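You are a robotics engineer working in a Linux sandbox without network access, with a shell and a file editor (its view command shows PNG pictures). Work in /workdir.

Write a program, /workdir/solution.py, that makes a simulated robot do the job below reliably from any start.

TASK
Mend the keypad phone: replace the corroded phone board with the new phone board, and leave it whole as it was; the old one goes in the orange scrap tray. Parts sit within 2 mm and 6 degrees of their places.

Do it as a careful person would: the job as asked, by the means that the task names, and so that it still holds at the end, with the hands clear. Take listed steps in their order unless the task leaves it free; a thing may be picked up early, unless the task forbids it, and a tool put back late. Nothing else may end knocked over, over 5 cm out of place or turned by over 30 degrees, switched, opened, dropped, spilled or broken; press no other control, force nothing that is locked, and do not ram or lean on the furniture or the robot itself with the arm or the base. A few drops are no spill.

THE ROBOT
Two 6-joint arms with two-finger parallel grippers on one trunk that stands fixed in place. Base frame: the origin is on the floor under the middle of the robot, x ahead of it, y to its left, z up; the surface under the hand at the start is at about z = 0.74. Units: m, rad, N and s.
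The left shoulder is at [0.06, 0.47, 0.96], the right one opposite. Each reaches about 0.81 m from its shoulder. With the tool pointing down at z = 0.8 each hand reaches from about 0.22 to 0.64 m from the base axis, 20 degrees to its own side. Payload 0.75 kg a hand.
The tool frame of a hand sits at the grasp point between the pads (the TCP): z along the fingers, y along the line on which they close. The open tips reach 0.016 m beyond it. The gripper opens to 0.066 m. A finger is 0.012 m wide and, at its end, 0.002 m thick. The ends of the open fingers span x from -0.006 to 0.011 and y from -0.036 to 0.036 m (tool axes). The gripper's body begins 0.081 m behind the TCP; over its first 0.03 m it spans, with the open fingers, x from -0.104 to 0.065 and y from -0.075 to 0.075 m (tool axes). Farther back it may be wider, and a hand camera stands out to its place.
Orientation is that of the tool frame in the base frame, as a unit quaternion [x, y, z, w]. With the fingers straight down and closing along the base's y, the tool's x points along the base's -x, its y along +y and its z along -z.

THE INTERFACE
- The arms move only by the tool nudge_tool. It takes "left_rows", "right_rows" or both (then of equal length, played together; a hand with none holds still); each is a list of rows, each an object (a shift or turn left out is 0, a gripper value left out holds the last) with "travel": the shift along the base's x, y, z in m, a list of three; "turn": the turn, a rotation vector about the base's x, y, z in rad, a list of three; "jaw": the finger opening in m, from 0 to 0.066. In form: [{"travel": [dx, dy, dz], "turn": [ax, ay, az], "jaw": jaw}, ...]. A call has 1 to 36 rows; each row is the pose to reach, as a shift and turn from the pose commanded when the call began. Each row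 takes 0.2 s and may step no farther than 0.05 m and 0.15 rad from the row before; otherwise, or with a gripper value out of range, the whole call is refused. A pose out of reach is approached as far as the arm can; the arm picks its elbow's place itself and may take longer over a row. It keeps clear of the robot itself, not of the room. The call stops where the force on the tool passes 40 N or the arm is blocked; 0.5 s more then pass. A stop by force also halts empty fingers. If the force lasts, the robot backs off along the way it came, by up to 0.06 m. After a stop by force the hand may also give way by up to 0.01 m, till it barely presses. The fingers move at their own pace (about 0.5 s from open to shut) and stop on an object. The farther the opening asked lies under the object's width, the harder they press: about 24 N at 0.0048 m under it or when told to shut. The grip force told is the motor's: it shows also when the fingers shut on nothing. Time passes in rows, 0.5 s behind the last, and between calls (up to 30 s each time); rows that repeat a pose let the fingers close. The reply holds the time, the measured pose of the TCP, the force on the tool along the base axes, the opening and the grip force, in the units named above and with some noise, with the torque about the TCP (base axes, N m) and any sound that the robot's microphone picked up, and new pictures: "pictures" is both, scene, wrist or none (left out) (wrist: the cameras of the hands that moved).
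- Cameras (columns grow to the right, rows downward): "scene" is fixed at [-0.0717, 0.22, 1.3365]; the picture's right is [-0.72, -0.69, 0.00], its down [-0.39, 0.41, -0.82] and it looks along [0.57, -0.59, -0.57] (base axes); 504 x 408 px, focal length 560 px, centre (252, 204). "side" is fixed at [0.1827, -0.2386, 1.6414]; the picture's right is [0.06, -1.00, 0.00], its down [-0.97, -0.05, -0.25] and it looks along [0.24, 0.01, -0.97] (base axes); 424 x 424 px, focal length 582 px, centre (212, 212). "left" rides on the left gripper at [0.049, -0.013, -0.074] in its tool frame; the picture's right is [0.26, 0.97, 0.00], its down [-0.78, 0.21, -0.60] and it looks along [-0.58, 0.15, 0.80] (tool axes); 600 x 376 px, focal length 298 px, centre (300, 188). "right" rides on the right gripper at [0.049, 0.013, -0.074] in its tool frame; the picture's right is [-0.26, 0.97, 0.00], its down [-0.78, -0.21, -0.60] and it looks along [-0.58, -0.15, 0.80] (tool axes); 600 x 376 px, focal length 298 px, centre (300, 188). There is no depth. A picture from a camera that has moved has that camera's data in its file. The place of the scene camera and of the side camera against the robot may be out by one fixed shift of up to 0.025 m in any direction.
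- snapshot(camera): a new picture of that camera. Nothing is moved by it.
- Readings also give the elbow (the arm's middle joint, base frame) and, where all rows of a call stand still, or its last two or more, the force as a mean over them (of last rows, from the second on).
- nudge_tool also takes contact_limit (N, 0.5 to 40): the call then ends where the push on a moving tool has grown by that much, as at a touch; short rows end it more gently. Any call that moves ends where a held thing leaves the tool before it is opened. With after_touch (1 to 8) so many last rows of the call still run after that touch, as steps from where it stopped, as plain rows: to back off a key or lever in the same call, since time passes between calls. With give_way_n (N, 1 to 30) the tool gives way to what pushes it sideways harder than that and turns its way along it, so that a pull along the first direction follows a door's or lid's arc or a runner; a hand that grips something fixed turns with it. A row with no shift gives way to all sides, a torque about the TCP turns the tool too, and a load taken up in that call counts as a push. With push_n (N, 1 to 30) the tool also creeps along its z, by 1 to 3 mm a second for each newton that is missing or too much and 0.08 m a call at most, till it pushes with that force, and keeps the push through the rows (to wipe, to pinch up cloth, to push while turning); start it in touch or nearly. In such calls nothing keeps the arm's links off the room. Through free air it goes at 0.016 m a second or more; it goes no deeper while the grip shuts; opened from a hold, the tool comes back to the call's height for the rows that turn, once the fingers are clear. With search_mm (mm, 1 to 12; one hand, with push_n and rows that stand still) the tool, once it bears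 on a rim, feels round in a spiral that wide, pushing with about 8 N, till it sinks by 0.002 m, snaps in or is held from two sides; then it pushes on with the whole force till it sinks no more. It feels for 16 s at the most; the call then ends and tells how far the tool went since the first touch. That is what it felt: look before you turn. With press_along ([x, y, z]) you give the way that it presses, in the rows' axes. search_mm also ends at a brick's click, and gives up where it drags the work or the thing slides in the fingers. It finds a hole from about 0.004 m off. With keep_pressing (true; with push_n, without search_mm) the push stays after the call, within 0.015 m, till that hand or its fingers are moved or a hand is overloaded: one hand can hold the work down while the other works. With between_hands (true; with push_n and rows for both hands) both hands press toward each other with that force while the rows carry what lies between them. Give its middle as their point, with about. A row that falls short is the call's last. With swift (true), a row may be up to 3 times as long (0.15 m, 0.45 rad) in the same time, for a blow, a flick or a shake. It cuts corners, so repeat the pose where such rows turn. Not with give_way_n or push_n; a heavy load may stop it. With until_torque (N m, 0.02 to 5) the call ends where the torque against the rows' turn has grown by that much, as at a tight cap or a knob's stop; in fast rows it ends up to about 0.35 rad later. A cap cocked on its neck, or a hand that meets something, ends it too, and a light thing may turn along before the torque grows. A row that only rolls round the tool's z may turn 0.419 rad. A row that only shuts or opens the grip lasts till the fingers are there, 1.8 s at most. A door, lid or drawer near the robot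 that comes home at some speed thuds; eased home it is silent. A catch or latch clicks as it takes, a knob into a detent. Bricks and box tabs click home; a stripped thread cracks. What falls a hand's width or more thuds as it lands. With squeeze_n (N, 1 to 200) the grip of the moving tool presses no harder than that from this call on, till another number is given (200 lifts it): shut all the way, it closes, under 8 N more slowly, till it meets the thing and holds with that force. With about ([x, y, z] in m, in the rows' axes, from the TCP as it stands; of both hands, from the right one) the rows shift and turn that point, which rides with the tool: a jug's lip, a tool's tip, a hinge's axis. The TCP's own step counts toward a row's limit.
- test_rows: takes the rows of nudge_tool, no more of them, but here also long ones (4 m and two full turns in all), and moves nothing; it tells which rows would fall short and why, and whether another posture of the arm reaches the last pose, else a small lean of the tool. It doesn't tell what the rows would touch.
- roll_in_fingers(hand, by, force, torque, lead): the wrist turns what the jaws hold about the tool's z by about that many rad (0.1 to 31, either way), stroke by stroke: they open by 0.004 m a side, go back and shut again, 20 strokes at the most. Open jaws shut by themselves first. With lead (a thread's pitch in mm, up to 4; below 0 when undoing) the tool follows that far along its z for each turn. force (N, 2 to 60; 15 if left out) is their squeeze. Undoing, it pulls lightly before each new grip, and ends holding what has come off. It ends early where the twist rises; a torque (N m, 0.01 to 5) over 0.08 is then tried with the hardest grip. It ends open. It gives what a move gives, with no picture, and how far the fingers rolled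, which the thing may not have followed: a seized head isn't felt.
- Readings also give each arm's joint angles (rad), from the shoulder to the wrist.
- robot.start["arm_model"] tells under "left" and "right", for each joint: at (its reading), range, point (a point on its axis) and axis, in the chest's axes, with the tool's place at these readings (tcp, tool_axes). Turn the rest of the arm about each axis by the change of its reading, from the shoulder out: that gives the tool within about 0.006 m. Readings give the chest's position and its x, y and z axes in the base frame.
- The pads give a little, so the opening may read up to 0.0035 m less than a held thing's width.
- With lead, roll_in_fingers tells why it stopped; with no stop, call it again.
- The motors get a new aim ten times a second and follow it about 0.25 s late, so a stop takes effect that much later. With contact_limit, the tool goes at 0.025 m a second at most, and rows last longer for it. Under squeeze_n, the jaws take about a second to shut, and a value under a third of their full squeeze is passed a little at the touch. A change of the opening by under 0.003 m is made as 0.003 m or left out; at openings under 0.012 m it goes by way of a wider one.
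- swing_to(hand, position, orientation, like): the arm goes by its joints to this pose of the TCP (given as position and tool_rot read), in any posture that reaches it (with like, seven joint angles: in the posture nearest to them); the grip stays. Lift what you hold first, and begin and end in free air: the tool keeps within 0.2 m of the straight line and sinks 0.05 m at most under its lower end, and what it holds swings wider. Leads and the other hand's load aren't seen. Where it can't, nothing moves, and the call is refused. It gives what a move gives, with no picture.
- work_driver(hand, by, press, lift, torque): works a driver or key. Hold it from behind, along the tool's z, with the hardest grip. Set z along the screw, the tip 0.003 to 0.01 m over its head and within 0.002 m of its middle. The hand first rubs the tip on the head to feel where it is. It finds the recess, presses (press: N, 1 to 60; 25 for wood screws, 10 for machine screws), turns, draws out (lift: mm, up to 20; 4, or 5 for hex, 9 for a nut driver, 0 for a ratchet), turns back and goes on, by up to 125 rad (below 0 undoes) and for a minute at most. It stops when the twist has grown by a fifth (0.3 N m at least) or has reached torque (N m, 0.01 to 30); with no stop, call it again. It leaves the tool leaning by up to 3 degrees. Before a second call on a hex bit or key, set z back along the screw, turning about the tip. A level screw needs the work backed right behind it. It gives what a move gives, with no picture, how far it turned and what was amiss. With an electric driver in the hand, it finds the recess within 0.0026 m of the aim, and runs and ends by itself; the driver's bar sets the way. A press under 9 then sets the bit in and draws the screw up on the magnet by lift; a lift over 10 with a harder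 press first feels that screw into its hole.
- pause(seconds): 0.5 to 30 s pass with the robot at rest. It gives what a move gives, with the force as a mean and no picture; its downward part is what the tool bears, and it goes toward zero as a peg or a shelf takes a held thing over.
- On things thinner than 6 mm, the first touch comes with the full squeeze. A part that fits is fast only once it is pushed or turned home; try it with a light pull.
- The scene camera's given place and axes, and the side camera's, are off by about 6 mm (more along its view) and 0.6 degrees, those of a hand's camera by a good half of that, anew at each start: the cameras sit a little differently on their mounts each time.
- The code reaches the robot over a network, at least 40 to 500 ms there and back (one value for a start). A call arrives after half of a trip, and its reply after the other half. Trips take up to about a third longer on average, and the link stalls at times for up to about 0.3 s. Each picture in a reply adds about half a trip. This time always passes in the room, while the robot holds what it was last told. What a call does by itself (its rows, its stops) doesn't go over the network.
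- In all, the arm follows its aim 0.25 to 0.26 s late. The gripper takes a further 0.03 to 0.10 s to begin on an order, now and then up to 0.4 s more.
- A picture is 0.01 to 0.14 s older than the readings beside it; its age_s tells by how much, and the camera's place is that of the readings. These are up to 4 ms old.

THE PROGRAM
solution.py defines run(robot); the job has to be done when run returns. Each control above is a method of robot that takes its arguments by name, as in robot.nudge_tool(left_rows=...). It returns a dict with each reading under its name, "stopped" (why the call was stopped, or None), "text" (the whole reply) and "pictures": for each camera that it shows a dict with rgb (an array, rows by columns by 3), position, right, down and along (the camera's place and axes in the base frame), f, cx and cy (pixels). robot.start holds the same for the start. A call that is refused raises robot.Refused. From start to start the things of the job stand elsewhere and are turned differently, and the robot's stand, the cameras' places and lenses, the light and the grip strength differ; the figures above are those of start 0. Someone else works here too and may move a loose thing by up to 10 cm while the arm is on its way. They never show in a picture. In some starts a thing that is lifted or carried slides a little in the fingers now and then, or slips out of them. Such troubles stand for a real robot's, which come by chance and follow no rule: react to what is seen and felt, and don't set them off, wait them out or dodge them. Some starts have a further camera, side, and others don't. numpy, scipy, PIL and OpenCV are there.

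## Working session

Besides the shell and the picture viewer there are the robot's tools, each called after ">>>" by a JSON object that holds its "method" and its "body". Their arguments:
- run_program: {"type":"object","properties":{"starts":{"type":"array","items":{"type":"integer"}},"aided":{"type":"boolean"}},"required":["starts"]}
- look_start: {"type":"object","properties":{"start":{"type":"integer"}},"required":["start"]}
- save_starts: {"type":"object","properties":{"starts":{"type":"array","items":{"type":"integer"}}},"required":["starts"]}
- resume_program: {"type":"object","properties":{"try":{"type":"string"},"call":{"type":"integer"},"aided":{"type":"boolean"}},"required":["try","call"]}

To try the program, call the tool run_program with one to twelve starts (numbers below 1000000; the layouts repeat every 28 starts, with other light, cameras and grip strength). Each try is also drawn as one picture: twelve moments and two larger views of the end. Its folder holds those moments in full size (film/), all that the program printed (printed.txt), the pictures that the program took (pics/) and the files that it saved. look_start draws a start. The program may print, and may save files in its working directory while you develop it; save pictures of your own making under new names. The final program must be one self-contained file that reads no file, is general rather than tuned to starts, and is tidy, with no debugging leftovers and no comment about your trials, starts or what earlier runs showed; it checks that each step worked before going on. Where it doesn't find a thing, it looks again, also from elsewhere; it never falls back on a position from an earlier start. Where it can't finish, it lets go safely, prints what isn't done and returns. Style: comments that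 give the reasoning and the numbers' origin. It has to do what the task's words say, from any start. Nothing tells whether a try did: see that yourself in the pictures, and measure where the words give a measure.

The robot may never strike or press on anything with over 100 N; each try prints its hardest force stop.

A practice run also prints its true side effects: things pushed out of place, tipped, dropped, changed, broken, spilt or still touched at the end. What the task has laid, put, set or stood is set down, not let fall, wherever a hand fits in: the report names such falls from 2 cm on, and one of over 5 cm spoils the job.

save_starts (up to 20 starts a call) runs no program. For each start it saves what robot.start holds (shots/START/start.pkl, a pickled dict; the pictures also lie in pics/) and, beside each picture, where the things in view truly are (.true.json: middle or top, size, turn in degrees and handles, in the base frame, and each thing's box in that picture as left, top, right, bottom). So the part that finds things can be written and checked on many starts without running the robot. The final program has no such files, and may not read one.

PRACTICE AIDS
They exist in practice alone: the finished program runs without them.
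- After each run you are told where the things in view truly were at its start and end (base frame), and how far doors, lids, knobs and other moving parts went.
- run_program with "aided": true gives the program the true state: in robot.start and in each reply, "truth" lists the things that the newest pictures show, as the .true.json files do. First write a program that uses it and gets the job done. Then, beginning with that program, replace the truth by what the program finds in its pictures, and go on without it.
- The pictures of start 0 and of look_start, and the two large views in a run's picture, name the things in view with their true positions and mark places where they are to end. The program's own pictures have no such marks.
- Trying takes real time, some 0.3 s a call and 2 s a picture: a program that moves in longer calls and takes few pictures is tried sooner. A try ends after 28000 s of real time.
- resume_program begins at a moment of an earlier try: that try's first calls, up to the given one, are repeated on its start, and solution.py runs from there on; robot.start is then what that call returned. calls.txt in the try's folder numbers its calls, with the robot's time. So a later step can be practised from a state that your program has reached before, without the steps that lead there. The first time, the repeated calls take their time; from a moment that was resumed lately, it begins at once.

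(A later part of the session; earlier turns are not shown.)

>>> {"method": "run_program", "body": {"starts": [178,182,183,184,185,186,187,188,189,190,191,192]}}

```text
start 178: the program ran to its end; ended at 629 s after 540 calls; force stops 0; side effects: none; picture: runs/070_start178/film.png
truly, at the start (base frame, m): new phone board middle [0.385, -0.134, 0.755], turned -84.0 degrees; small phone screen middle [0.467, -0.245, 0.782], turned -90.0 degrees; black keypad middle [0.418, -0.245, 0.783], turned -90.0 degrees; red front cover middle [0.445, -0.245, 0.78], turned -90.0 degrees; scrap top [0.445, -0.05, 0.744], turned -90.0 degrees; woofer middle [0.315, 0.105, 0.756], turned -90.0 degrees; blue board rest middle [0.384, -0.134, 0.746], turned -84.0 degrees; orange scrap tray middle [0.445, -0.05, 0.751], turned -90.0 degrees; woofer middle [0.405, 0.105, 0.756], turned -90.0 degrees; green parts rest middle [0.43, -0.425, 0.746], turned -90.0 degrees; grey parts rest middle [0.43, -0.35, 0.746], turned -90.0 degrees; tweeter middle [0.49, 0.105, 0.752], turned -90.0 degrees; phone holder middle [0.445, -0.245, 0.762], turned -90.0 degrees; grey front panel middle [0.405, 0.197, 0.748], turned -90.0 degrees; phone leaflet middle [0.613, -0.194, 0.887], turned -89.0 degrees; brown speaker cabinet middle [0.405, 0.3, 0.771], turned -90.0 degrees
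truly, at the end (base frame, m): new phone board middle [0.447, -0.244, 0.779], turned -90.0 degrees; small phone screen middle [0.468, -0.244, 0.782], turned -90.0 degrees; black keypad middle [0.418, -0.245, 0.783], turned -90.0 degrees; red front cover middle [0.445, -0.245, 0.78], turned -90.0 degrees; corroded phone board middle [0.447, -0.049, 0.747], turned -90.0 degrees; scrap top [0.445, -0.049, 0.744], turned -90.0 degrees; phone holder middle [0.445, -0.245, 0.762], turned -90.0 degrees; phone leaflet middle [0.613, -0.194, 0.887], turned -89.0 degrees; grey parts rest middle [0.43, -0.35, 0.746], turned -90.0 degrees; blue board rest middle [0.384, -0.134, 0.746], turned -84.0 degrees; green parts rest middle [0.43, -0.425, 0.746], turned -90.0 degrees; orange scrap tray middle [0.445, -0.049, 0.751], turned -90.0 degrees; woofer middle [0.315, 0.105, 0.756], turned -90.0 degrees; brown speaker cabinet middle [0.405, 0.3, 0.771], turned -90.0 degrees; grey front panel middle [0.405, 0.197, 0.748], turned -90.0 degrees; woofer middle [0.405, 0.105, 0.756], turned -90.0 degrees
The phone is mended and the old board is in the tray.
calls 540 pics 105 536s

start 182: the program ran to its end; ended at 945 s after 589 calls; force stops 0; side effects: none; picture: runs/070_start182/film.png
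truly, at the start (base frame, m): new phone board middle [0.415, -0.147, 0.755], turned -82.0 degrees; small phone screen middle [0.467, -0.245, 0.782], turned -90.0 degrees; black keypad middle [0.418, -0.245, 0.783], turned -90.0 degrees; red front cover middle [0.445, -0.245, 0.78], turned -90.0 degrees; scrap top [0.445, -0.05, 0.744], turned -90.0 degrees; woofer middle [0.315, 0.105, 0.756], turned -90.0 degrees; woofer middle [0.405, 0.105, 0.756], turned -90.0 degrees; orange scrap tray middle [0.445, -0.05, 0.751], turned -90.0 degrees; tweeter middle [0.49, 0.105, 0.752], turned -90.0 degrees; blue board rest middle [0.414, -0.147, 0.746], turned -82.0 degrees; grey front panel middle [0.405, 0.197, 0.748], turned -90.0 degrees; phone holder middle [0.445, -0.245, 0.762], turned -90.0 degrees; brown speaker cabinet middle [0.405, 0.3, 0.771], turned -90.0 degrees; grey parts rest middle [0.43, -0.35, 0.746], turned -90.0 degrees; green parts rest middle [0.43, -0.425, 0.746], turned -90.0 degrees; phone leaflet middle [0.621, -0.257, 0.887], turned -93.0 degrees
truly, at the end (base frame, m): new phone board middle [0.446, -0.245, 0.779], turned -90.0 degrees; small phone screen middle [0.468, -0.244, 0.782], turned -90.0 degrees; black keypad middle [0.418, -0.245, 0.783], turned -90.0 degrees; red front cover middle [0.445, -0.245, 0.78], turned -90.0 degrees; corroded phone board middle [0.446, -0.053, 0.747], turned -89.0 degrees; scrap top [0.445, -0.053, 0.744], turned -90.0 degrees; phone holder middle [0.445, -0.245, 0.762], turned -90.0 degrees; phone leaflet middle [0.621, -0.257, 0.887], turned -93.0 degrees; blue board rest middle [0.414, -0.147, 0.746], turned -82.0 degrees; grey parts rest middle [0.43, -0.35, 0.746], turned -90.0 degrees;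 green parts rest middle [0.43, -0.425, 0.746], turned -90.0 degrees; orange scrap tray middle [0.445, -0.053, 0.751], turned -90.0 degrees; woofer middle [0.315, 0.105, 0.756], turned -90.0 degrees; brown speaker cabinet middle [0.405, 0.3, 0.771], turned -90.0 degrees; grey front panel middle [0.405, 0.197, 0.748], turned -90.0 degrees; woofer middle [0.405, 0.105, 0.756], turned -90.0 degrees
The phone is mended and the old board is in the tray.
calls 589 pics 101 747s

start 183: the program ran to its end; ended at 809 s after 649 calls; force stops 0; side effects: none; picture: runs/070_start183/film.png
truly, at the start (base frame, m): new phone board middle [0.433, -0.142, 0.755], turned -103.0 degrees; small phone screen middle [0.467, -0.245, 0.782], turned -90.0 degrees; black keypad middle [0.418, -0.245, 0.783], turned -90.0 degrees; red front cover middle [0.445, -0.245, 0.78], turned -90.0 degrees; scrap top [0.445, -0.05, 0.744], turned -90.0 degrees; grey parts rest middle [0.43, -0.35, 0.746], turned -90.0 degrees; green parts rest middle [0.43, -0.425, 0.746], turned -90.0 degrees; phone holder middle [0.445, -0.245, 0.762], turned -90.0 degrees; woofer middle [0.315, 0.105, 0.756], turned -90.0 degrees; phone leaflet middle [0.627, -0.291, 0.887], turned -91.0 degrees; woofer middle [0.405, 0.105, 0.756], turned -90.0 degrees; orange scrap tray middle [0.445, -0.05, 0.751], turned -90.0 degrees; blue board rest middle [0.432, -0.142, 0.746], turned -103.0 degrees; tweeter middle [0.49, 0.105, 0.752], turned -90.0 degrees; grey front panel middle [0.405, 0.197, 0.748], turned -90.0 degrees; brown speaker cabinet middle [0.405, 0.3, 0.771], turned -90.0 degrees
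truly, at the end (base frame, m): new phone board middle [0.447, -0.245, 0.779], turned -90.0 degrees; small phone screen middle [0.467, -0.245, 0.782], turned -90.0 degrees; black keypad middle [0.418, -0.245, 0.783], turned -90.0 degrees; red front cover middle [0.445, -0.245, 0.78], turned -90.0 degrees; corroded phone board middle [0.447, -0.048, 0.747], turned -90.0 degrees; scrap top [0.445, -0.049, 0.744], turned -90.0 degrees; phone holder middle [0.445, -0.245, 0.762], turned -90.0 degrees; blue board rest middle [0.432, -0.142, 0.746], turned -103.0 degrees; grey parts rest middle [0.43, -0.35, 0.746], turned -90.0 degrees; phone leaflet middle [0.627, -0.291, 0.887], turned -91.0 degrees; green parts rest middle [0.43, -0.425, 0.746], turned -90.0 degrees; orange scrap tray middle [0.445, -0.049, 0.751], turned -90.0 degrees; woofer middle [0.315, 0.105, 0.756], turned -90.0 degrees; brown speaker cabinet middle [0.405, 0.3, 0.771], turned -90.0 degrees; grey front panel middle [0.405, 0.197, 0.748], turned -90.0 degrees; woofer middle [0.405, 0.105, 0.756], turned -90.0 degrees
The phone is mended and the old board is in the tray.
calls 649 pics 104 663s

start 184: the program ran to its end; ended at 428 s after 288 calls; force stops 0; side effects: none; picture: runs/070_start184/film.png
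truly, at the start (base frame, m): new phone board middle [0.429, -0.146, 0.755], turned -90.0 degrees; small phone screen middle [0.517, -0.245, 0.782], turned -90.0 degrees; black keypad middle [0.468, -0.245, 0.783], turned -90.0 degrees; red front cover middle [0.495, -0.245, 0.78], turned -90.0 degrees; scrap top [0.495, -0.05, 0.744], turned -90.0 degrees; woofer middle [0.365, 0.105, 0.756], turned -90.0 degrees; woofer middle [0.455, 0.105, 0.756], turned -90.0 degrees; orange scrap tray middle [0.495, -0.05, 0.751], turned -90.0 degrees; blue board rest middle [0.428, -0.146, 0.746], turned -90.0 degrees; tweeter middle [0.54, 0.105, 0.752], turned -90.0 degrees; grey front panel middle [0.455, 0.197, 0.748], turned -90.0 degrees; grey parts rest middle [0.48, -0.35, 0.746], turned -90.0 degrees; phone holder middle [0.495, -0.245, 0.762], turned -90.0 degrees; green parts rest middle [0.48, -0.425, 0.746], turned -90.0 degrees; phone leaflet middle [0.673, -0.218, 0.887], turned -88.0 degrees; brown speaker cabinet middle [0.455, 0.3, 0.771], turned -90.0 degrees
truly, at the end (base frame, m): new phone board middle [0.429, -0.146, 0.755], turned -90.0 degrees; small phone screen middle [0.51, -0.349, 0.754], turned -90.0 degrees; earpiece middle [0.385, -0.265, 0.742], turned -91.0 degrees; black keypad middle [0.432, -0.348, 0.756], turned -90.0 degrees; red front cover middle [0.476, -0.424, 0.758], turned -91.0 degrees; corroded phone board middle [0.491, -0.056, 0.747], turned -90.0 degrees; scrap top [0.493, -0.054, 0.744], turned -89.0 degrees; phone holder middle [0.495, -0.245, 0.762], turned -90.0 degrees; grey parts rest middle [0.48, -0.35, 0.746], turned -90.0 degrees; phone leaflet middle [0.673, -0.218, 0.887], turned -88.0 degrees; blue board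 rest middle [0.428, -0.146, 0.746], turned -90.0 degrees; green parts rest middle [0.48, -0.425, 0.746], turned -90.0 degrees; orange scrap tray middle [0.493, -0.054, 0.751], turned -89.0 degrees; woofer middle [0.365, 0.105, 0.756], turned -90.0 degrees; brown speaker cabinet middle [0.455, 0.3, 0.771], turned -90.0 degrees; grey front panel middle [0.455, 0.197, 0.748], turned -90.0 degrees
the empty shell is not seen
the empty shell is not seen
the empty shell is not seen
the empty shell is not seen
the empty shell is not seen
the empty shell is not seen
the empty shell is not seen
the empty shell is not seen
Stopped: the empty shell is not seen
Not done: the new board is not in the phone; the screen is not in the phone; the earpiece 
calls 288 pics 55 339s

start 185: the program ran to its end; ended at 855 s after 682 calls; force stops 0; side effects: none; picture: runs/070_start185/film.png
truly, at the start (base frame, m): new phone board middle [0.41, -0.145, 0.755], turned -90.0 degrees; small phone screen middle [0.467, -0.245, 0.782], turned -90.0 degrees; black keypad middle [0.418, -0.245, 0.783], turned -90.0 degrees; red front cover middle [0.445, -0.245, 0.78], turned -90.0 degrees; scrap top [0.445, -0.05, 0.744], turned -90.0 degrees; woofer middle [0.315, 0.105, 0.756], turned -90.0 degrees; woofer middle [0.405, 0.105, 0.756], turned -90.0 degrees; orange scrap tray middle [0.445, -0.05, 0.751], turned -90.0 degrees; tweeter middle [0.49, 0.105, 0.752], turned -90.0 degrees; blue board rest middle [0.409, -0.145, 0.746], turned -90.0 degrees; grey front panel middle [0.405, 0.197, 0.748], turned -90.0 degrees; grey parts rest middle [0.43, -0.35, 0.746], turned -90.0 degrees; phone leaflet middle [0.624, -0.16, 0.887], turned -93.0 degrees; green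 parts rest middle [0.43, -0.425, 0.746], turned -90.0 degrees; brown speaker cabinet middle [0.405, 0.3, 0.771], turned -90.0 degrees; phone holder middle [0.445, -0.245, 0.762], turned -90.0 degrees
truly, at the end (base frame, m): new phone board middle [0.447, -0.245, 0.779], turned -90.0 degrees; small phone screen middle [0.468, -0.245, 0.782], turned -90.0 degrees; black keypad middle [0.418, -0.245, 0.783], turned -90.0 degrees; red front cover middle [0.445, -0.245, 0.78], turned -90.0 degrees; corroded phone board middle [0.444, -0.049, 0.747], turned -90.0 degrees; scrap top [0.445, -0.049, 0.744], turned -90.0 degrees; phone holder middle [0.445, -0.245, 0.762], turned -90.0 degrees; blue board rest middle [0.409, -0.145, 0.746], turned -90.0 degrees; grey parts rest middle [0.43, -0.35, 0.746], turned -90.0 degrees; phone leaflet middle [0.624, -0.16, 0.887], turned -93.0 degrees; green parts rest middle [0.43, -0.425, 0.746], turned -90.0 degrees; orange scrap tray middle [0.445, -0.049, 0.751], turned -90.0 degrees; woofer middle [0.315, 0.105, 0.756], turned -90.0 degrees; brown speaker cabinet middle [0.405, 0.3, 0.771], turned -90.0 degrees; grey front panel middle [0.405, 0.197, 0.748], turned -90.0 degrees; woofer middle [0.405, 0.105, 0.756], turned -90.0 degrees
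the earpiece is not seen under the fingers
The phone is mended and the old board is in the tray.
calls 682 pics 122 708s

start 186: the program ran to its end; ended at 868 s after 585 calls; force stops 0; side effects: none; picture: runs/070_start186/film.png
truly, at the start (base frame, m): new phone board middle [0.456, -0.156, 0.755], turned -88.0 degrees; small phone screen middle [0.467, -0.245, 0.782], turned -90.0 degrees; black keypad middle [0.418, -0.245, 0.783], turned -90.0 degrees; red front cover middle [0.445, -0.245, 0.78], turned -90.0 degrees; scrap top [0.445, -0.05, 0.744], turned -90.0 degrees; orange scrap tray middle [0.445, -0.05, 0.751], turned -90.0 degrees; woofer middle [0.315, 0.105, 0.756], turned -90.0 degrees; woofer middle [0.405, 0.105, 0.756], turned -90.0 degrees; blue board rest middle [0.455, -0.156, 0.746], turned -88.0 degrees; tweeter middle [0.49, 0.105, 0.752], turned -90.0 degrees; grey parts rest middle [0.43, -0.35, 0.746], turned -90.0 degrees; green parts rest middle [0.43, -0.425, 0.746], turned -90.0 degrees; phone holder middle [0.445, -0.245, 0.762], turned -90.0 degrees; grey front panel middle [0.405, 0.197, 0.748], turned -90.0 degrees; phone leaflet middle [0.617, -0.301, 0.887], turned -87.0 degrees; brown speaker cabinet middle [0.405, 0.3, 0.771], turned -90.0 degrees
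truly, at the end (base frame, m): new phone board middle [0.447, -0.245, 0.779], turned -90.0 degrees; small phone screen middle [0.467, -0.244, 0.782], turned -90.0 degrees; black keypad middle [0.418, -0.245, 0.783], turned -90.0 degrees; red front cover middle [0.445, -0.245, 0.78], turned -90.0 degrees; corroded phone board middle [0.446, -0.048, 0.747], turned -90.0 degrees; scrap top [0.444, -0.047, 0.744], turned -91.0 degrees; phone holder middle [0.445, -0.245, 0.762], turned -90.0 degrees; blue board rest middle [0.455, -0.156, 0.746], turned -88.0 degrees; phone leaflet middle [0.617, -0.301, 0.887], turned -87.0 degrees; grey parts rest middle [0.43, -0.35, 0.746], turned -90.0 degrees; green parts rest middle [0.43, -0.425, 0.746], turned -90.0 degrees; orange scrap tray middle [0.444, -0.047, 0.751], turned -91.0 degrees; woofer middle [0.315, 0.105, 0.756], turned -90.0 degrees; brown speaker cabinet middle [0.405, 0.3, 0.771], turned -90.0 degrees; grey front panel middle [0.405, 0.197, 0.748], turned -90.0 degrees; woofer middle [0.405, 0.105, 0.756], turned -90.0 degrees
The phone is mended and the old board is in the tray.
calls 585 pics 100 693s

start 187: the program ran to its end; ended at 807 s after 602 calls; force stops 0; side effects: none; picture: runs/070_start187/film.png
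truly, at the start (base frame, m): new phone board middle [0.464, -0.144, 0.755], turned -81.0 degrees; small phone screen middle [0.467, -0.245, 0.782], turned -90.0 degrees; black keypad middle [0.418, -0.245, 0.783], turned -90.0 degrees; red front cover middle [0.445, -0.245, 0.78], turned -90.0 degrees; scrap top [0.445, -0.05, 0.744], turned -90.0 degrees; woofer middle [0.315, 0.105, 0.756], turned -90.0 degrees; woofer middle [0.405, 0.105, 0.756], turned -90.0 degrees; orange scrap tray middle [0.445, -0.05, 0.751], turned -90.0 degrees; tweeter middle [0.49, 0.105, 0.752], turned -90.0 degrees; grey front panel middle [0.405, 0.197, 0.748], turned -90.0 degrees; blue board rest middle [0.463, -0.145, 0.746], turned -81.0 degrees; phone holder middle [0.445, -0.245, 0.762], turned -90.0 degrees; brown speaker cabinet middle [0.405, 0.3, 0.771], turned -90.0 degrees; green parts rest middle [0.43, -0.425, 0.746], turned -90.0 degrees; grey parts rest middle [0.43, -0.35, 0.746], turned -90.0 degrees; phone leaflet middle [0.622, -0.217, 0.887], turned -89.0 degrees
truly, at the end (base frame, m): new phone board middle [0.447, -0.245, 0.779], turned -90.0 degrees; small phone screen middle [0.467, -0.245, 0.782], turned -90.0 degrees; black keypad middle [0.418, -0.245, 0.783], turned -90.0 degrees; red front cover middle [0.445, -0.245, 0.78], turned -90.0 degrees; corroded phone board middle [0.448, -0.054, 0.747], turned -90.0 degrees; scrap top [0.445, -0.053, 0.744], turned -91.0 degrees; phone holder middle [0.445, -0.245, 0.762], turned -90.0 degrees; phone leaflet middle [0.622, -0.217, 0.887], turned -89.0 degrees; blue board rest middle [0.463, -0.145, 0.746], turned -81.0 degrees; grey parts rest middle [0.43, -0.35, 0.746], turned -90.0 degrees;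 green parts rest middle [0.43, -0.425, 0.746], turned -90.0 degrees; orange scrap tray middle [0.445, -0.053, 0.751], turned -91.0 degrees; woofer middle [0.315, 0.105, 0.756], turned -90.0 degrees; brown speaker cabinet middle [0.405, 0.3, 0.771], turned -90.0 degrees; grey front panel middle [0.405, 0.197, 0.748], turned -90.0 degrees; woofer middle [0.405, 0.105, 0.756], turned -90.0 degrees
The phone is mended and the old board is in the tray.
calls 602 pics 104 635s

start 188: the program ran to its end; ended at 781 s after 528 calls; force stops 0; side effects: none; picture: runs/070_start188/film.png
truly, at the start (base frame, m): new phone board middle [0.378, -0.145, 0.755], turned -77.0 degrees; small phone screen middle [0.467, -0.245, 0.782], turned -90.0 degrees; black keypad middle [0.418, -0.245, 0.783], turned -90.0 degrees; red front cover middle [0.445, -0.245, 0.78], turned -90.0 degrees; scrap top [0.445, -0.05, 0.744], turned -90.0 degrees; woofer middle [0.315, 0.105, 0.756], turned -90.0 degrees; woofer middle [0.405, 0.105, 0.756], turned -90.0 degrees; orange scrap tray middle [0.445, -0.05, 0.751], turned -90.0 degrees; blue board rest middle [0.377, -0.145, 0.746], turned -77.0 degrees; tweeter middle [0.49, 0.105, 0.752], turned -90.0 degrees; grey front panel middle [0.405, 0.197, 0.748], turned -90.0 degrees; phone holder middle [0.445, -0.245, 0.762], turned -90.0 degrees; grey parts rest middle [0.43, -0.35, 0.746], turned -90.0 degrees; green parts rest middle [0.43, -0.425, 0.746], turned -90.0 degrees; brown speaker cabinet middle [0.405, 0.3, 0.771], turned -90.0 degrees; phone leaflet middle [0.628, -0.27, 0.887], turned -88.0 degrees
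truly, at the end (base frame, m): new phone board middle [0.447, -0.245, 0.779], turned -90.0 degrees; small phone screen middle [0.467, -0.245, 0.782], turned -90.0 degrees; black keypad middle [0.418, -0.245, 0.783], turned -90.0 degrees; red front cover middle [0.445, -0.245, 0.78], turned -90.0 degrees; corroded phone board middle [0.447, -0.052, 0.747], turned -90.0 degrees; scrap top [0.445, -0.052, 0.744], turned -90.0 degrees; phone holder middle [0.445, -0.245, 0.762], turned -90.0 degrees; phone leaflet middle [0.628, -0.27, 0.887], turned -88.0 degrees; grey parts rest middle [0.43, -0.35, 0.746], turned -90.0 degrees; blue board rest middle [0.377, -0.145, 0.746], turned -77.0 degrees; green parts rest middle [0.43, -0.425, 0.746], turned -90.0 degrees; orange scrap tray middle [0.445, -0.052, 0.751], turned -90.0 degrees; woofer middle [0.315, 0.105, 0.756], turned -90.0 degrees; brown speaker cabinet middle [0.405, 0.3, 0.771], turned -90.0 degrees; grey front panel middle [0.405, 0.197, 0.748], turned -90.0 degrees; woofer middle [0.405, 0.105, 0.756], turned -90.0 degrees
The phone is mended and the old board is in the tray.
calls 528 pics 99 635s

start 189: the program ran to its end; ended at 759 s after 563 calls; force stops 0; side effects: none; picture: runs/070_start189/film.png
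truly, at the start (base frame, m): new phone board middle [0.471, -0.139, 0.755], turned -94.0 degrees; small phone screen middle [0.467, -0.245, 0.782], turned -90.0 degrees; black keypad middle [0.418, -0.245, 0.783], turned -90.0 degrees; red front cover middle [0.445, -0.245, 0.78], turned -90.0 degrees; scrap top [0.445, -0.05, 0.744], turned -90.0 degrees; woofer middle [0.315, 0.105, 0.756], turned -90.0 degrees; orange scrap tray middle [0.445, -0.05, 0.751], turned -90.0 degrees; woofer middle [0.405, 0.105, 0.756], turned -90.0 degrees; blue board rest middle [0.47, -0.139, 0.746], turned -94.0 degrees; phone holder middle [0.445, -0.245, 0.762], turned -90.0 degrees; tweeter middle [0.49, 0.105, 0.752], turned -90.0 degrees; grey front panel middle [0.405, 0.197, 0.748], turned -90.0 degrees; grey parts rest middle [0.43, -0.35, 0.746], turned -90.0 degrees; green parts rest middle [0.43, -0.425, 0.746], turned -90.0 degrees; phone leaflet middle [0.616, -0.234, 0.887], turned -91.0 degrees; brown speaker cabinet middle [0.405, 0.3, 0.771], turned -90.0 degrees
truly, at the end (base frame, m): new phone board middle [0.446, -0.245, 0.779], turned -90.0 degrees; small phone screen middle [0.467, -0.245, 0.782], turned -90.0 degrees; black keypad middle [0.417, -0.246, 0.783], turned -90.0 degrees; red front cover middle [0.445, -0.245, 0.78], turned -90.0 degrees; corroded phone board middle [0.447, -0.053, 0.747], turned -90.0 degrees; scrap top [0.445, -0.051, 0.744], turned -90.0 degrees; phone holder middle [0.445, -0.245, 0.762], turned -90.0 degrees; phone leaflet middle [0.616, -0.234, 0.887], turned -91.0 degrees; blue board rest middle [0.47, -0.139, 0.746], turned -94.0 degrees; grey parts rest middle [0.43, -0.35, 0.746], turned -90.0 degrees; green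 parts rest middle [0.43, -0.425, 0.746], turned -90.0 degrees; orange scrap tray middle [0.445, -0.051, 0.751], turned -90.0 degrees; woofer middle [0.315, 0.105, 0.756], turned -90.0 degrees; grey front panel middle [0.405, 0.197, 0.748], turned -90.0 degrees; brown speaker cabinet middle [0.405, 0.3, 0.771], turned -90.0 degrees; woofer middle [0.405, 0.105, 0.756], turned -90.0 degrees
The phone is mended and the old board is in the tray.
calls 563 pics 104 627s

start 190: the program ran to its end; ended at 792 s after 539 calls; force stops 0; side effects: none; picture: runs/070_start190/film.png
truly, at the start (base frame, m): new phone board middle [0.466, -0.143, 0.755], turned -91.0 degrees; small phone screen middle [0.517, -0.245, 0.782], turned -90.0 degrees; black keypad middle [0.468, -0.245, 0.783], turned -90.0 degrees; red front cover middle [0.495, -0.245, 0.78], turned -90.0 degrees; scrap top [0.495, -0.05, 0.744], turned -90.0 degrees; woofer middle [0.365, 0.105, 0.756], turned -90.0 degrees; woofer middle [0.455, 0.105, 0.756], turned -90.0 degrees; orange scrap tray middle [0.495, -0.05, 0.751], turned -90.0 degrees; blue board rest middle [0.465, -0.143, 0.746], turned -91.0 degrees; tweeter middle [0.54, 0.105, 0.752], turned -90.0 degrees; grey front panel middle [0.455, 0.197, 0.748], turned -90.0 degrees; green parts rest middle [0.48, -0.425, 0.746], turned -90.0 degrees; grey parts rest middle [0.48, -0.35, 0.746], turned -90.0 degrees; brown speaker cabinet middle [0.455, 0.3, 0.771], turned -90.0 degrees; phone holder middle [0.495, -0.245, 0.762], turned -90.0 degrees; phone leaflet middle [0.682, -0.185, 0.887], turned -91.0 degrees
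truly, at the end (base frame, m): new phone board middle [0.496, -0.245, 0.779], turned -90.0 degrees; small phone screen middle [0.517, -0.246, 0.782], turned -90.0 degrees; black keypad middle [0.468, -0.245, 0.783], turned -90.0 degrees; red front cover middle [0.495, -0.245, 0.78], turned -90.0 degrees; corroded phone board middle [0.499, -0.05, 0.747], turned -90.0 degrees; scrap top [0.495, -0.05, 0.744], turned -90.0 degrees; phone holder middle [0.495, -0.245, 0.762], turned -90.0 degrees; blue board rest middle [0.465, -0.143, 0.746], turned -91.0 degrees; grey parts rest middle [0.48, -0.35, 0.746], turned -90.0 degrees; phone leaflet middle [0.682, -0.185, 0.887], turned -91.0 degrees; green parts rest middle [0.48, -0.425, 0.746], turned -90.0 degrees; orange scrap tray middle [0.495, -0.05, 0.751], turned -90.0 degrees; woofer middle [0.365, 0.105, 0.756], turned -90.0 degrees; brown speaker cabinet middle [0.455, 0.3, 0.771], turned -90.0 degrees; grey front panel middle [0.455, 0.197, 0.748], turned -90.0 degrees; woofer middle [0.455, 0.105, 0.756], turned -90.0 degrees
The phone is mended and the old board is in the tray.
calls 539 pics 102 668s

start 191: the program ran to its end; ended at 777 s after 635 calls; force stops 0; side effects: none; picture: runs/070_start191/film.png
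truly, at the start (base frame, m): new phone board middle [0.419, -0.128, 0.755], turned -94.0 degrees; small phone screen middle [0.467, -0.245, 0.782], turned -90.0 degrees; black keypad middle [0.418, -0.245, 0.783], turned -90.0 degrees; red front cover middle [0.445, -0.245, 0.78], turned -90.0 degrees; scrap top [0.445, -0.05, 0.744], turned -90.0 degrees; woofer middle [0.315, 0.105, 0.756], turned -90.0 degrees; grey parts rest middle [0.43, -0.35, 0.746], turned -90.0 degrees; green parts rest middle [0.43, -0.425, 0.746], turned -90.0 degrees; orange scrap tray middle [0.445, -0.05, 0.751], turned -90.0 degrees; woofer middle [0.405, 0.105, 0.756], turned -90.0 degrees; blue board rest middle [0.418, -0.128, 0.746], turned -94.0 degrees; phone holder middle [0.445, -0.245, 0.762], turned -90.0 degrees; phone leaflet middle [0.625, -0.286, 0.887], turned -92.0 degrees; tweeter middle [0.49, 0.105, 0.752], turned -90.0 degrees; grey front panel middle [0.405, 0.197, 0.748], turned -90.0 degrees; brown speaker cabinet middle [0.405, 0.3, 0.771], turned -90.0 degrees
truly, at the end (base frame, m): new phone board middle [0.447, -0.245, 0.779], turned -90.0 degrees; small phone screen middle [0.468, -0.245, 0.782], turned -90.0 degrees; black keypad middle [0.418, -0.245, 0.783], turned -90.0 degrees; red front cover middle [0.445, -0.245, 0.78], turned -91.0 degrees; corroded phone board middle [0.445, -0.049, 0.747], turned -89.0 degrees; scrap top [0.445, -0.049, 0.744], turned -90.0 degrees; phone holder middle [0.445, -0.245, 0.762], turned -90.0 degrees; phone leaflet middle [0.625, -0.286, 0.887], turned -92.0 degrees; grey parts rest middle [0.43, -0.35, 0.746], turned -90.0 degrees; blue board rest middle [0.418, -0.128, 0.746], turned -94.0 degrees;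 green parts rest middle [0.43, -0.425, 0.746], turned -90.0 degrees; orange scrap tray middle [0.445, -0.049, 0.751], turned -90.0 degrees; woofer middle [0.315, 0.105, 0.756], turned -90.0 degrees; brown speaker cabinet middle [0.405, 0.3, 0.771], turned -90.0 degrees; grey front panel middle [0.405, 0.197, 0.748], turned -90.0 degrees; woofer middle [0.405, 0.105, 0.756], turned -90.0 degrees
The phone is mended and the old board is in the tray.
calls 635 pics 107 644s

start 192: the program ran to its end; ended at 850 s after 644 calls; force stops 0; side effects: none; picture: runs/070_start192/film.png
truly, at the start (base frame, m): new phone board middle [0.468, -0.15, 0.755], turned -89.0 degrees; small phone screen middle [0.467, -0.245, 0.782], turned -90.0 degrees; black keypad middle [0.418, -0.245, 0.783], turned -90.0 degrees; red front cover middle [0.445, -0.245, 0.78], turned -90.0 degrees; scrap top [0.445, -0.05, 0.744], turned -90.0 degrees; woofer middle [0.315, 0.105, 0.756], turned -90.0 degrees; woofer middle [0.405, 0.105, 0.756], turned -90.0 degrees; orange scrap tray middle [0.445, -0.05, 0.751], turned -90.0 degrees; tweeter middle [0.49, 0.105, 0.752], turned -90.0 degrees; blue board rest middle [0.467, -0.15, 0.746], turned -89.0 degrees; grey front panel middle [0.405, 0.197, 0.748], turned -90.0 degrees; phone holder middle [0.445, -0.245, 0.762], turned -90.0 degrees; grey parts rest middle [0.43, -0.35, 0.746], turned -90.0 degrees; green parts rest middle [0.43, -0.425, 0.746], turned -90.0 degrees; brown speaker cabinet middle [0.405, 0.3, 0.771], turned -90.0 degrees; phone leaflet middle [0.616, -0.264, 0.887], turned -91.0 degrees
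truly, at the end (base frame, m): new phone board middle [0.446, -0.245, 0.779], turned -91.0 degrees; small phone screen middle [0.467, -0.245, 0.782], turned -91.0 degrees; black keypad middle [0.417, -0.246, 0.783], turned -90.0 degrees; red front cover middle [0.445, -0.245, 0.78], turned -90.0 degrees; corroded phone board middle [0.447, -0.049, 0.747], turned -90.0 degrees; scrap top [0.445, -0.049, 0.744], turned -90.0 degrees; phone holder middle [0.445, -0.245, 0.762], turned -90.0 degrees; phone leaflet middle [0.616, -0.264, 0.887], turned -91.0 degrees; blue board rest middle [0.467, -0.15, 0.746], turned -89.0 degrees; grey parts rest middle [0.43, -0.35, 0.746], turned -90.0 degrees; green parts rest middle [0.43, -0.425, 0.746], turned -90.0 degrees; orange scrap tray middle [0.445, -0.049, 0.751], turned -90.0 degrees; woofer middle [0.315, 0.105, 0.756], turned -90.0 degrees; brown speaker cabinet middle [0.405, 0.3, 0.771], turned -90.0 degrees; grey front panel middle [0.405, 0.197, 0.748], turned -90.0 degrees; woofer middle [0.405, 0.105, 0.756], turned -90.0 degrees
a move was stopped in row 6 (right hand): the held thing left the tool; the commanded pose
the keypad has slipped out of the fingers
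The phone is mended and the old board is in the tray.
calls 644 pics 113 688s
```

```bash
cd /workdir; wc -l src/*.py; cat runs/070_start184/out.txt | tail -60; ls runs/070_start184
```

```text
   288 src/arm.py
   149 src/bench.py
   349 src/geom.py
   880 src/job.py
   282 src/models.py
    56 src/models0.py
  2004 total
PRINT c237 the empty shell is not seen
    jaws c239 [0.3 0.2 0.4|0.0 -0.1 -0.0] w 44.9 g 0.1 b -1.1
    move c240 travel<recover [0.0 0.0 23.4|0.0 0.0 0.0] err [0.5 0.5 0.4|-0.0 0.1 -0.2] b -2.1 w 44.9
    move c241 travel<recover [-0.5 -0.5 -0.4|0.7 -0.6 0.2] err [0.1 0.6 0.9|-0.2 0.1 -0.1] b -0.4 w 44.9
    move c242 travel<visit<inspect [46.2 4.9 -0.9|0.2 -0.1 -0.3] err [-0.1 -1.0 2.1|0.3 -0.2 -0.1] b -0.4 w 44.9
  #43 c243 measure<spot<follow phone 286 0.97  d [0.1 0.3 -0.3|0.1 -0.1 0.0] hand [39.8 -1.2 72.3|0.2 -0.1 -0.1] sd [ 0.4s
  #43 c243 measure<inspect<fit phone 286 0.97  d [-0.0 0.0 -0.0|0.0 -0.0 -0.0] hand [39.8 -1.2 72.3|0.2 -0.1 -0.1] sd [ 0.0s
    move c244 study_pins<fit [-44.2 -4.0 -24.8|-0.2 0.1 0.1] err [-1.1 -0.2 -0.6|0.0 0.1 0.3] b -0.0 w 44.9
  #44 c245 measure<study_pins<fit phone 58 0.28 BAD d [0.1 0.9 0.3|0.0 0.0 0.2] hand [-5.7 -0.9 46.6|0.0 0.1 0.1] sd [ 0.0s
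PRINT c245 the empty shell is not seen
    jaws c247 [-0.1 -0.1 0.1|0.0 0.0 0.0] w 44.9 g 0.1 b 0.1
    move c248 travel<recover [0.0 0.0 23.4|0.0 0.0 0.0] err [-0.6 -0.6 -0.9|-0.2 -0.0 -0.1] b -1.7 w 44.9
    move c249 travel<recover [0.6 0.6 0.9|0.2 -0.1 0.1] err [-0.4 0.7 -0.4|0.1 0.2 -0.1] b -0.4 w 44.9
    move c250 travel<visit<inspect [46.1 4.9 0.4|-0.1 -0.2 -0.2] err [0.4 -0.8 0.7|0.1 -0.1 0.1] b -0.8 w 44.9
  #45 c251 measure<spot<follow phone 282 0.98  d [-0.1 -0.4 -0.0|-0.1 0.0 0.0] hand [40.3 -0.6 70.8|0.2 -0.1 0.0] sd [ 0.4s
  #45 c251 measure<inspect<fit phone 282 0.98  d [0.0 -0.0 0.0|-0.0 0.0 0.0] hand [40.3 -0.6 70.8|0.2 -0.1 0.0] sd [ 0.0s
    move c252 study_pins<fit [-44.6 -4.7 -23.3|-0.2 0.1 -0.0] err [0.0 1.7 -0.2|0.3 -0.1 0.0] b -0.4 w 44.9
  #46 c253 measure<study_pins<fit phone 61 0.29 BAD d [0.1 1.1 0.2|0.0 0.1 0.3] hand [-4.4 0.6 47.0|0.2 -0.2 -0.3] sd [ 0.0s
PRINT c253 the empty shell is not seen
    jaws c255 [0.1 0.2 0.2|0.1 0.1 0.0] w 44.9 g 0.0 b -0.4
    move c256 travel<recover [0.0 0.0 22.2|0.0 0.0 0.0] err [0.5 -0.3 -1.0|-0.1 -0.1 -0.0] b -1.8 w 44.9
    move c257 travel<recover [-0.5 0.3 1.0|0.2 0.2 0.0] err [-0.8 -0.9 -0.8|-0.4 0.3 0.1] b -1.0 w 44.9
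    move c258 travel<visit<inspect [45.8 4.8 0.8|0.4 -0.3 -0.0] err [0.1 -2.2 0.9|0.1 -0.0 -0.1] b -0.4 w 44.9
  #47 c259 measure<spot<follow phone 288 0.98  d [-0.3 0.2 0.2|0.1 0.1 0.1] hand [40.0 -2.4 70.8|0.0 -0.1 -0.1] sd [ 0.3s
  #47 c259 measure<inspect<fit phone 288 0.98  d [-0.0 0.0 0.0|0.0 0.0 0.0] hand [40.0 -2.4 70.8|0.0 -0.1 -0.1] sd [ 0.0s
    move c260 study_pins<fit [-44.5 -2.9 -23.3|-0.0 0.1 0.1] err [-0.7 1.0 -2.0|-0.3 -0.0 0.2] b -0.4 w 44.9
  #48 c261 measure<study_pins<fit phone 67 0.31 BAD d [0.1 1.1 -0.5|0.0 0.0 0.1] hand [-5.2 -0.0 45.9|-0.3 -0.0 0.1] sd [ 0.0s
PRINT c261 the empty shell is not seen
    jaws c263 [0.4 0.3 0.2|0.0 -0.1 -0.0] w 44.9 g 0.0 b -0.4
    move c264 travel<recover [0.0 0.0 23.7|0.0 0.0 0.0] err [-0.4 0.4 -0.1|0.1 0.1 -0.0] b -1.9 w 44.9
    move c265 travel<recover [0.4 -0.4 0.1|0.3 -0.3 -0.0] err [-0.5 0.1 -2.2|-0.1 -0.0 0.1] b 0.0 w 44.9
    move c266 travel<visit<inspect [45.6 4.5 2.2|0.1 0.0 -0.3] err [1.3 -0.8 0.6|0.0 -0.1 -0.3] b -0.9 w 44.9
  #49 c267 measure<spot<follow phone 273 0.97  d [0.6 -0.1 -0.3|0.0 -0.1 -0.1] hand [40.8 -0.8 70.8|-0.0 0.1 -0.2] sd [ 0.4s
  #49 c267 measure<inspect<fit phone 272 0.97  d [0.1 -0.0 0.1|-0.0 -0.0 -0.0] hand [40.7 -0.8 70.7|0.0 0.1 -0.2] sd [ 0.0s
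    move c268 study_pins<fit [-44.9 -4.5 -23.2|-0.0 -0.1 0.2] err [-0.3 -0.8 -0.7|-0.1 0.1 -0.1] b -0.2 w 44.9
  #50 c269 measure<study_pins<fit phone 53 0.25 BAD d [-0.2 0.9 0.4|0.0 0.0 0.3] hand [-4.7 -1.6 46.4|-0.1 0.1 -0.4] sd [ 0.0s
PRINT c269 the empty shell is not seen
    jaws c271 [-1.3 -0.9 -0.1|-0.3 0.2 0.0] w 44.9 g 0.0 b 0.3
    move c272 travel<recover [0.0 0.0 22.9|0.0 0.0 0.0] err [0.5 0.6 -0.8|0.1 0.1 0.0] b -1.5 w 44.9
    move c273 travel<recover [-0.5 -0.6 0.8|0.1 -0.3 -0.0] err [0.3 0.4 0.3|-0.0 0.0 -0.0] b -0.1 w 44.9
    move c274 travel<visit<inspect [44.5 5.8 -0.3|0.0 -0.0 0.2] err [0.4 -0.5 0.6|0.4 -0.2 -0.2] b -0.6 w 44.9
  #51 c275 measure<spot<follow phone 280 0.98  d [-0.2 0.2 -0.1|0.1 0.0 0.1] hand [40.6 -0.7 70.8|0.3 -0.3 -0.2] sd [ 0.4s
  #51 c275 measure<inspect<fit phone 280 0.98  d [-0.0 0.0 -0.0|0.0 0.0 -0.0] hand [40.6 -0.7 70.8|0.3 -0.3 -0.2] sd [ 0.0s
    move c276 study_pins<fit [-44.8 -4.6 -23.3|-0.3 0.3 0.2] err [-0.4 -0.2 -1.7|-0.5 0.1 0.3] b -0.0 w 44.9
  #52 c277 measure<study_pins<fit phone 65 0.31 BAD d [-0.1 0.9 0.1|0.0 0.0 0.1] hand [-4.9 -1.1 45.7|-0.5 0.2 0.1] sd [ 0.0s
PRINT c277 the empty shell is not seen
    jaws c279 [-0.2 -0.1 0.1|-0.1 0.1 0.0] w 44.9 g 0.1 b -0.5
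    move c280 travel<recover [0.0 0.0 23.9|0.0 0.0 0.0] err [0.2 0.7 -1.3|-0.0 0.1 -0.1] b -1.8 w 44.9
    move c281 travel<recover [-0.2 -0.7 1.3|0.5 -0.3 0.1] err [0.0 -0.0 -0.2|0.1 0.1 -0.0] b 0.1 w 44.9
    move c282 travel<visit<inspect [44.6 5.6 0.2|-0.1 -0.1 -0.2] err [-0.6 0.2 0.4|0.2 -0.2 -0.1] b -1.0 w 44.9
  #53 c283 measure<spot<follow phone 280 0.98  d [0.0 -0.1 -0.1|0.0 0.2 0.2] hand [39.2 0.2 70.6|0.1 -0.4 -0.3] sd [ 0.4s
  #53 c283 measure<inspect<fit phone 280 0.98  d [-0.0 0.0 -0.0|0.0 0.0 0.0] hand [39.2 0.2 70.6|0.1 -0.4 -0.3] sd [ 0.0s
    move c284 study_pins<fit [-43.4 -5.5 -23.1|-0.2 0.3 0.3] err [0.0 -0.9 0.2|-0.1 -0.1 -0.0] b -0.0 w 44.9
  #54 c285 measure<study_pins<fit phone 56 0.26 BAD d [-0.6 1.1 0.5|0.0 -0.0 0.0] hand [-4.0 -2.0 47.1|-0.1 -0.1 -0.1] sd [ 0.0s
PRINT c285 the empty shell is not seen
PRINT c285 Stopped: the empty shell is not seen
    move c287 travel<withdraw [0.0 0.0 82.1|0.0 0.0 0.0] err [0.6 0.8 1.3|0.0 0.0 0.0] b -1.6 w 44.9
    move c288 travel<withdraw [-0.6 -0.8 -1.3|0.0 0.0 0.0] err [-0.3 0.4 -0.5|0.0 0.0 0.0] b 0.3 w 44.9
PRINT c288 Not done: the new board is not in the phone; the screen is not in the phone; the earpiece 
PRINT c288 calls 288 pics 55 339s
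calls.txt
cp0.pkl
cp1.pkl
cp2.pkl
cp3.pkl
cp4.pkl
cp5.pkl
film
film.png
log.pkl
out.txt
pics
printed.txt
shots.pkl
solution.py
```

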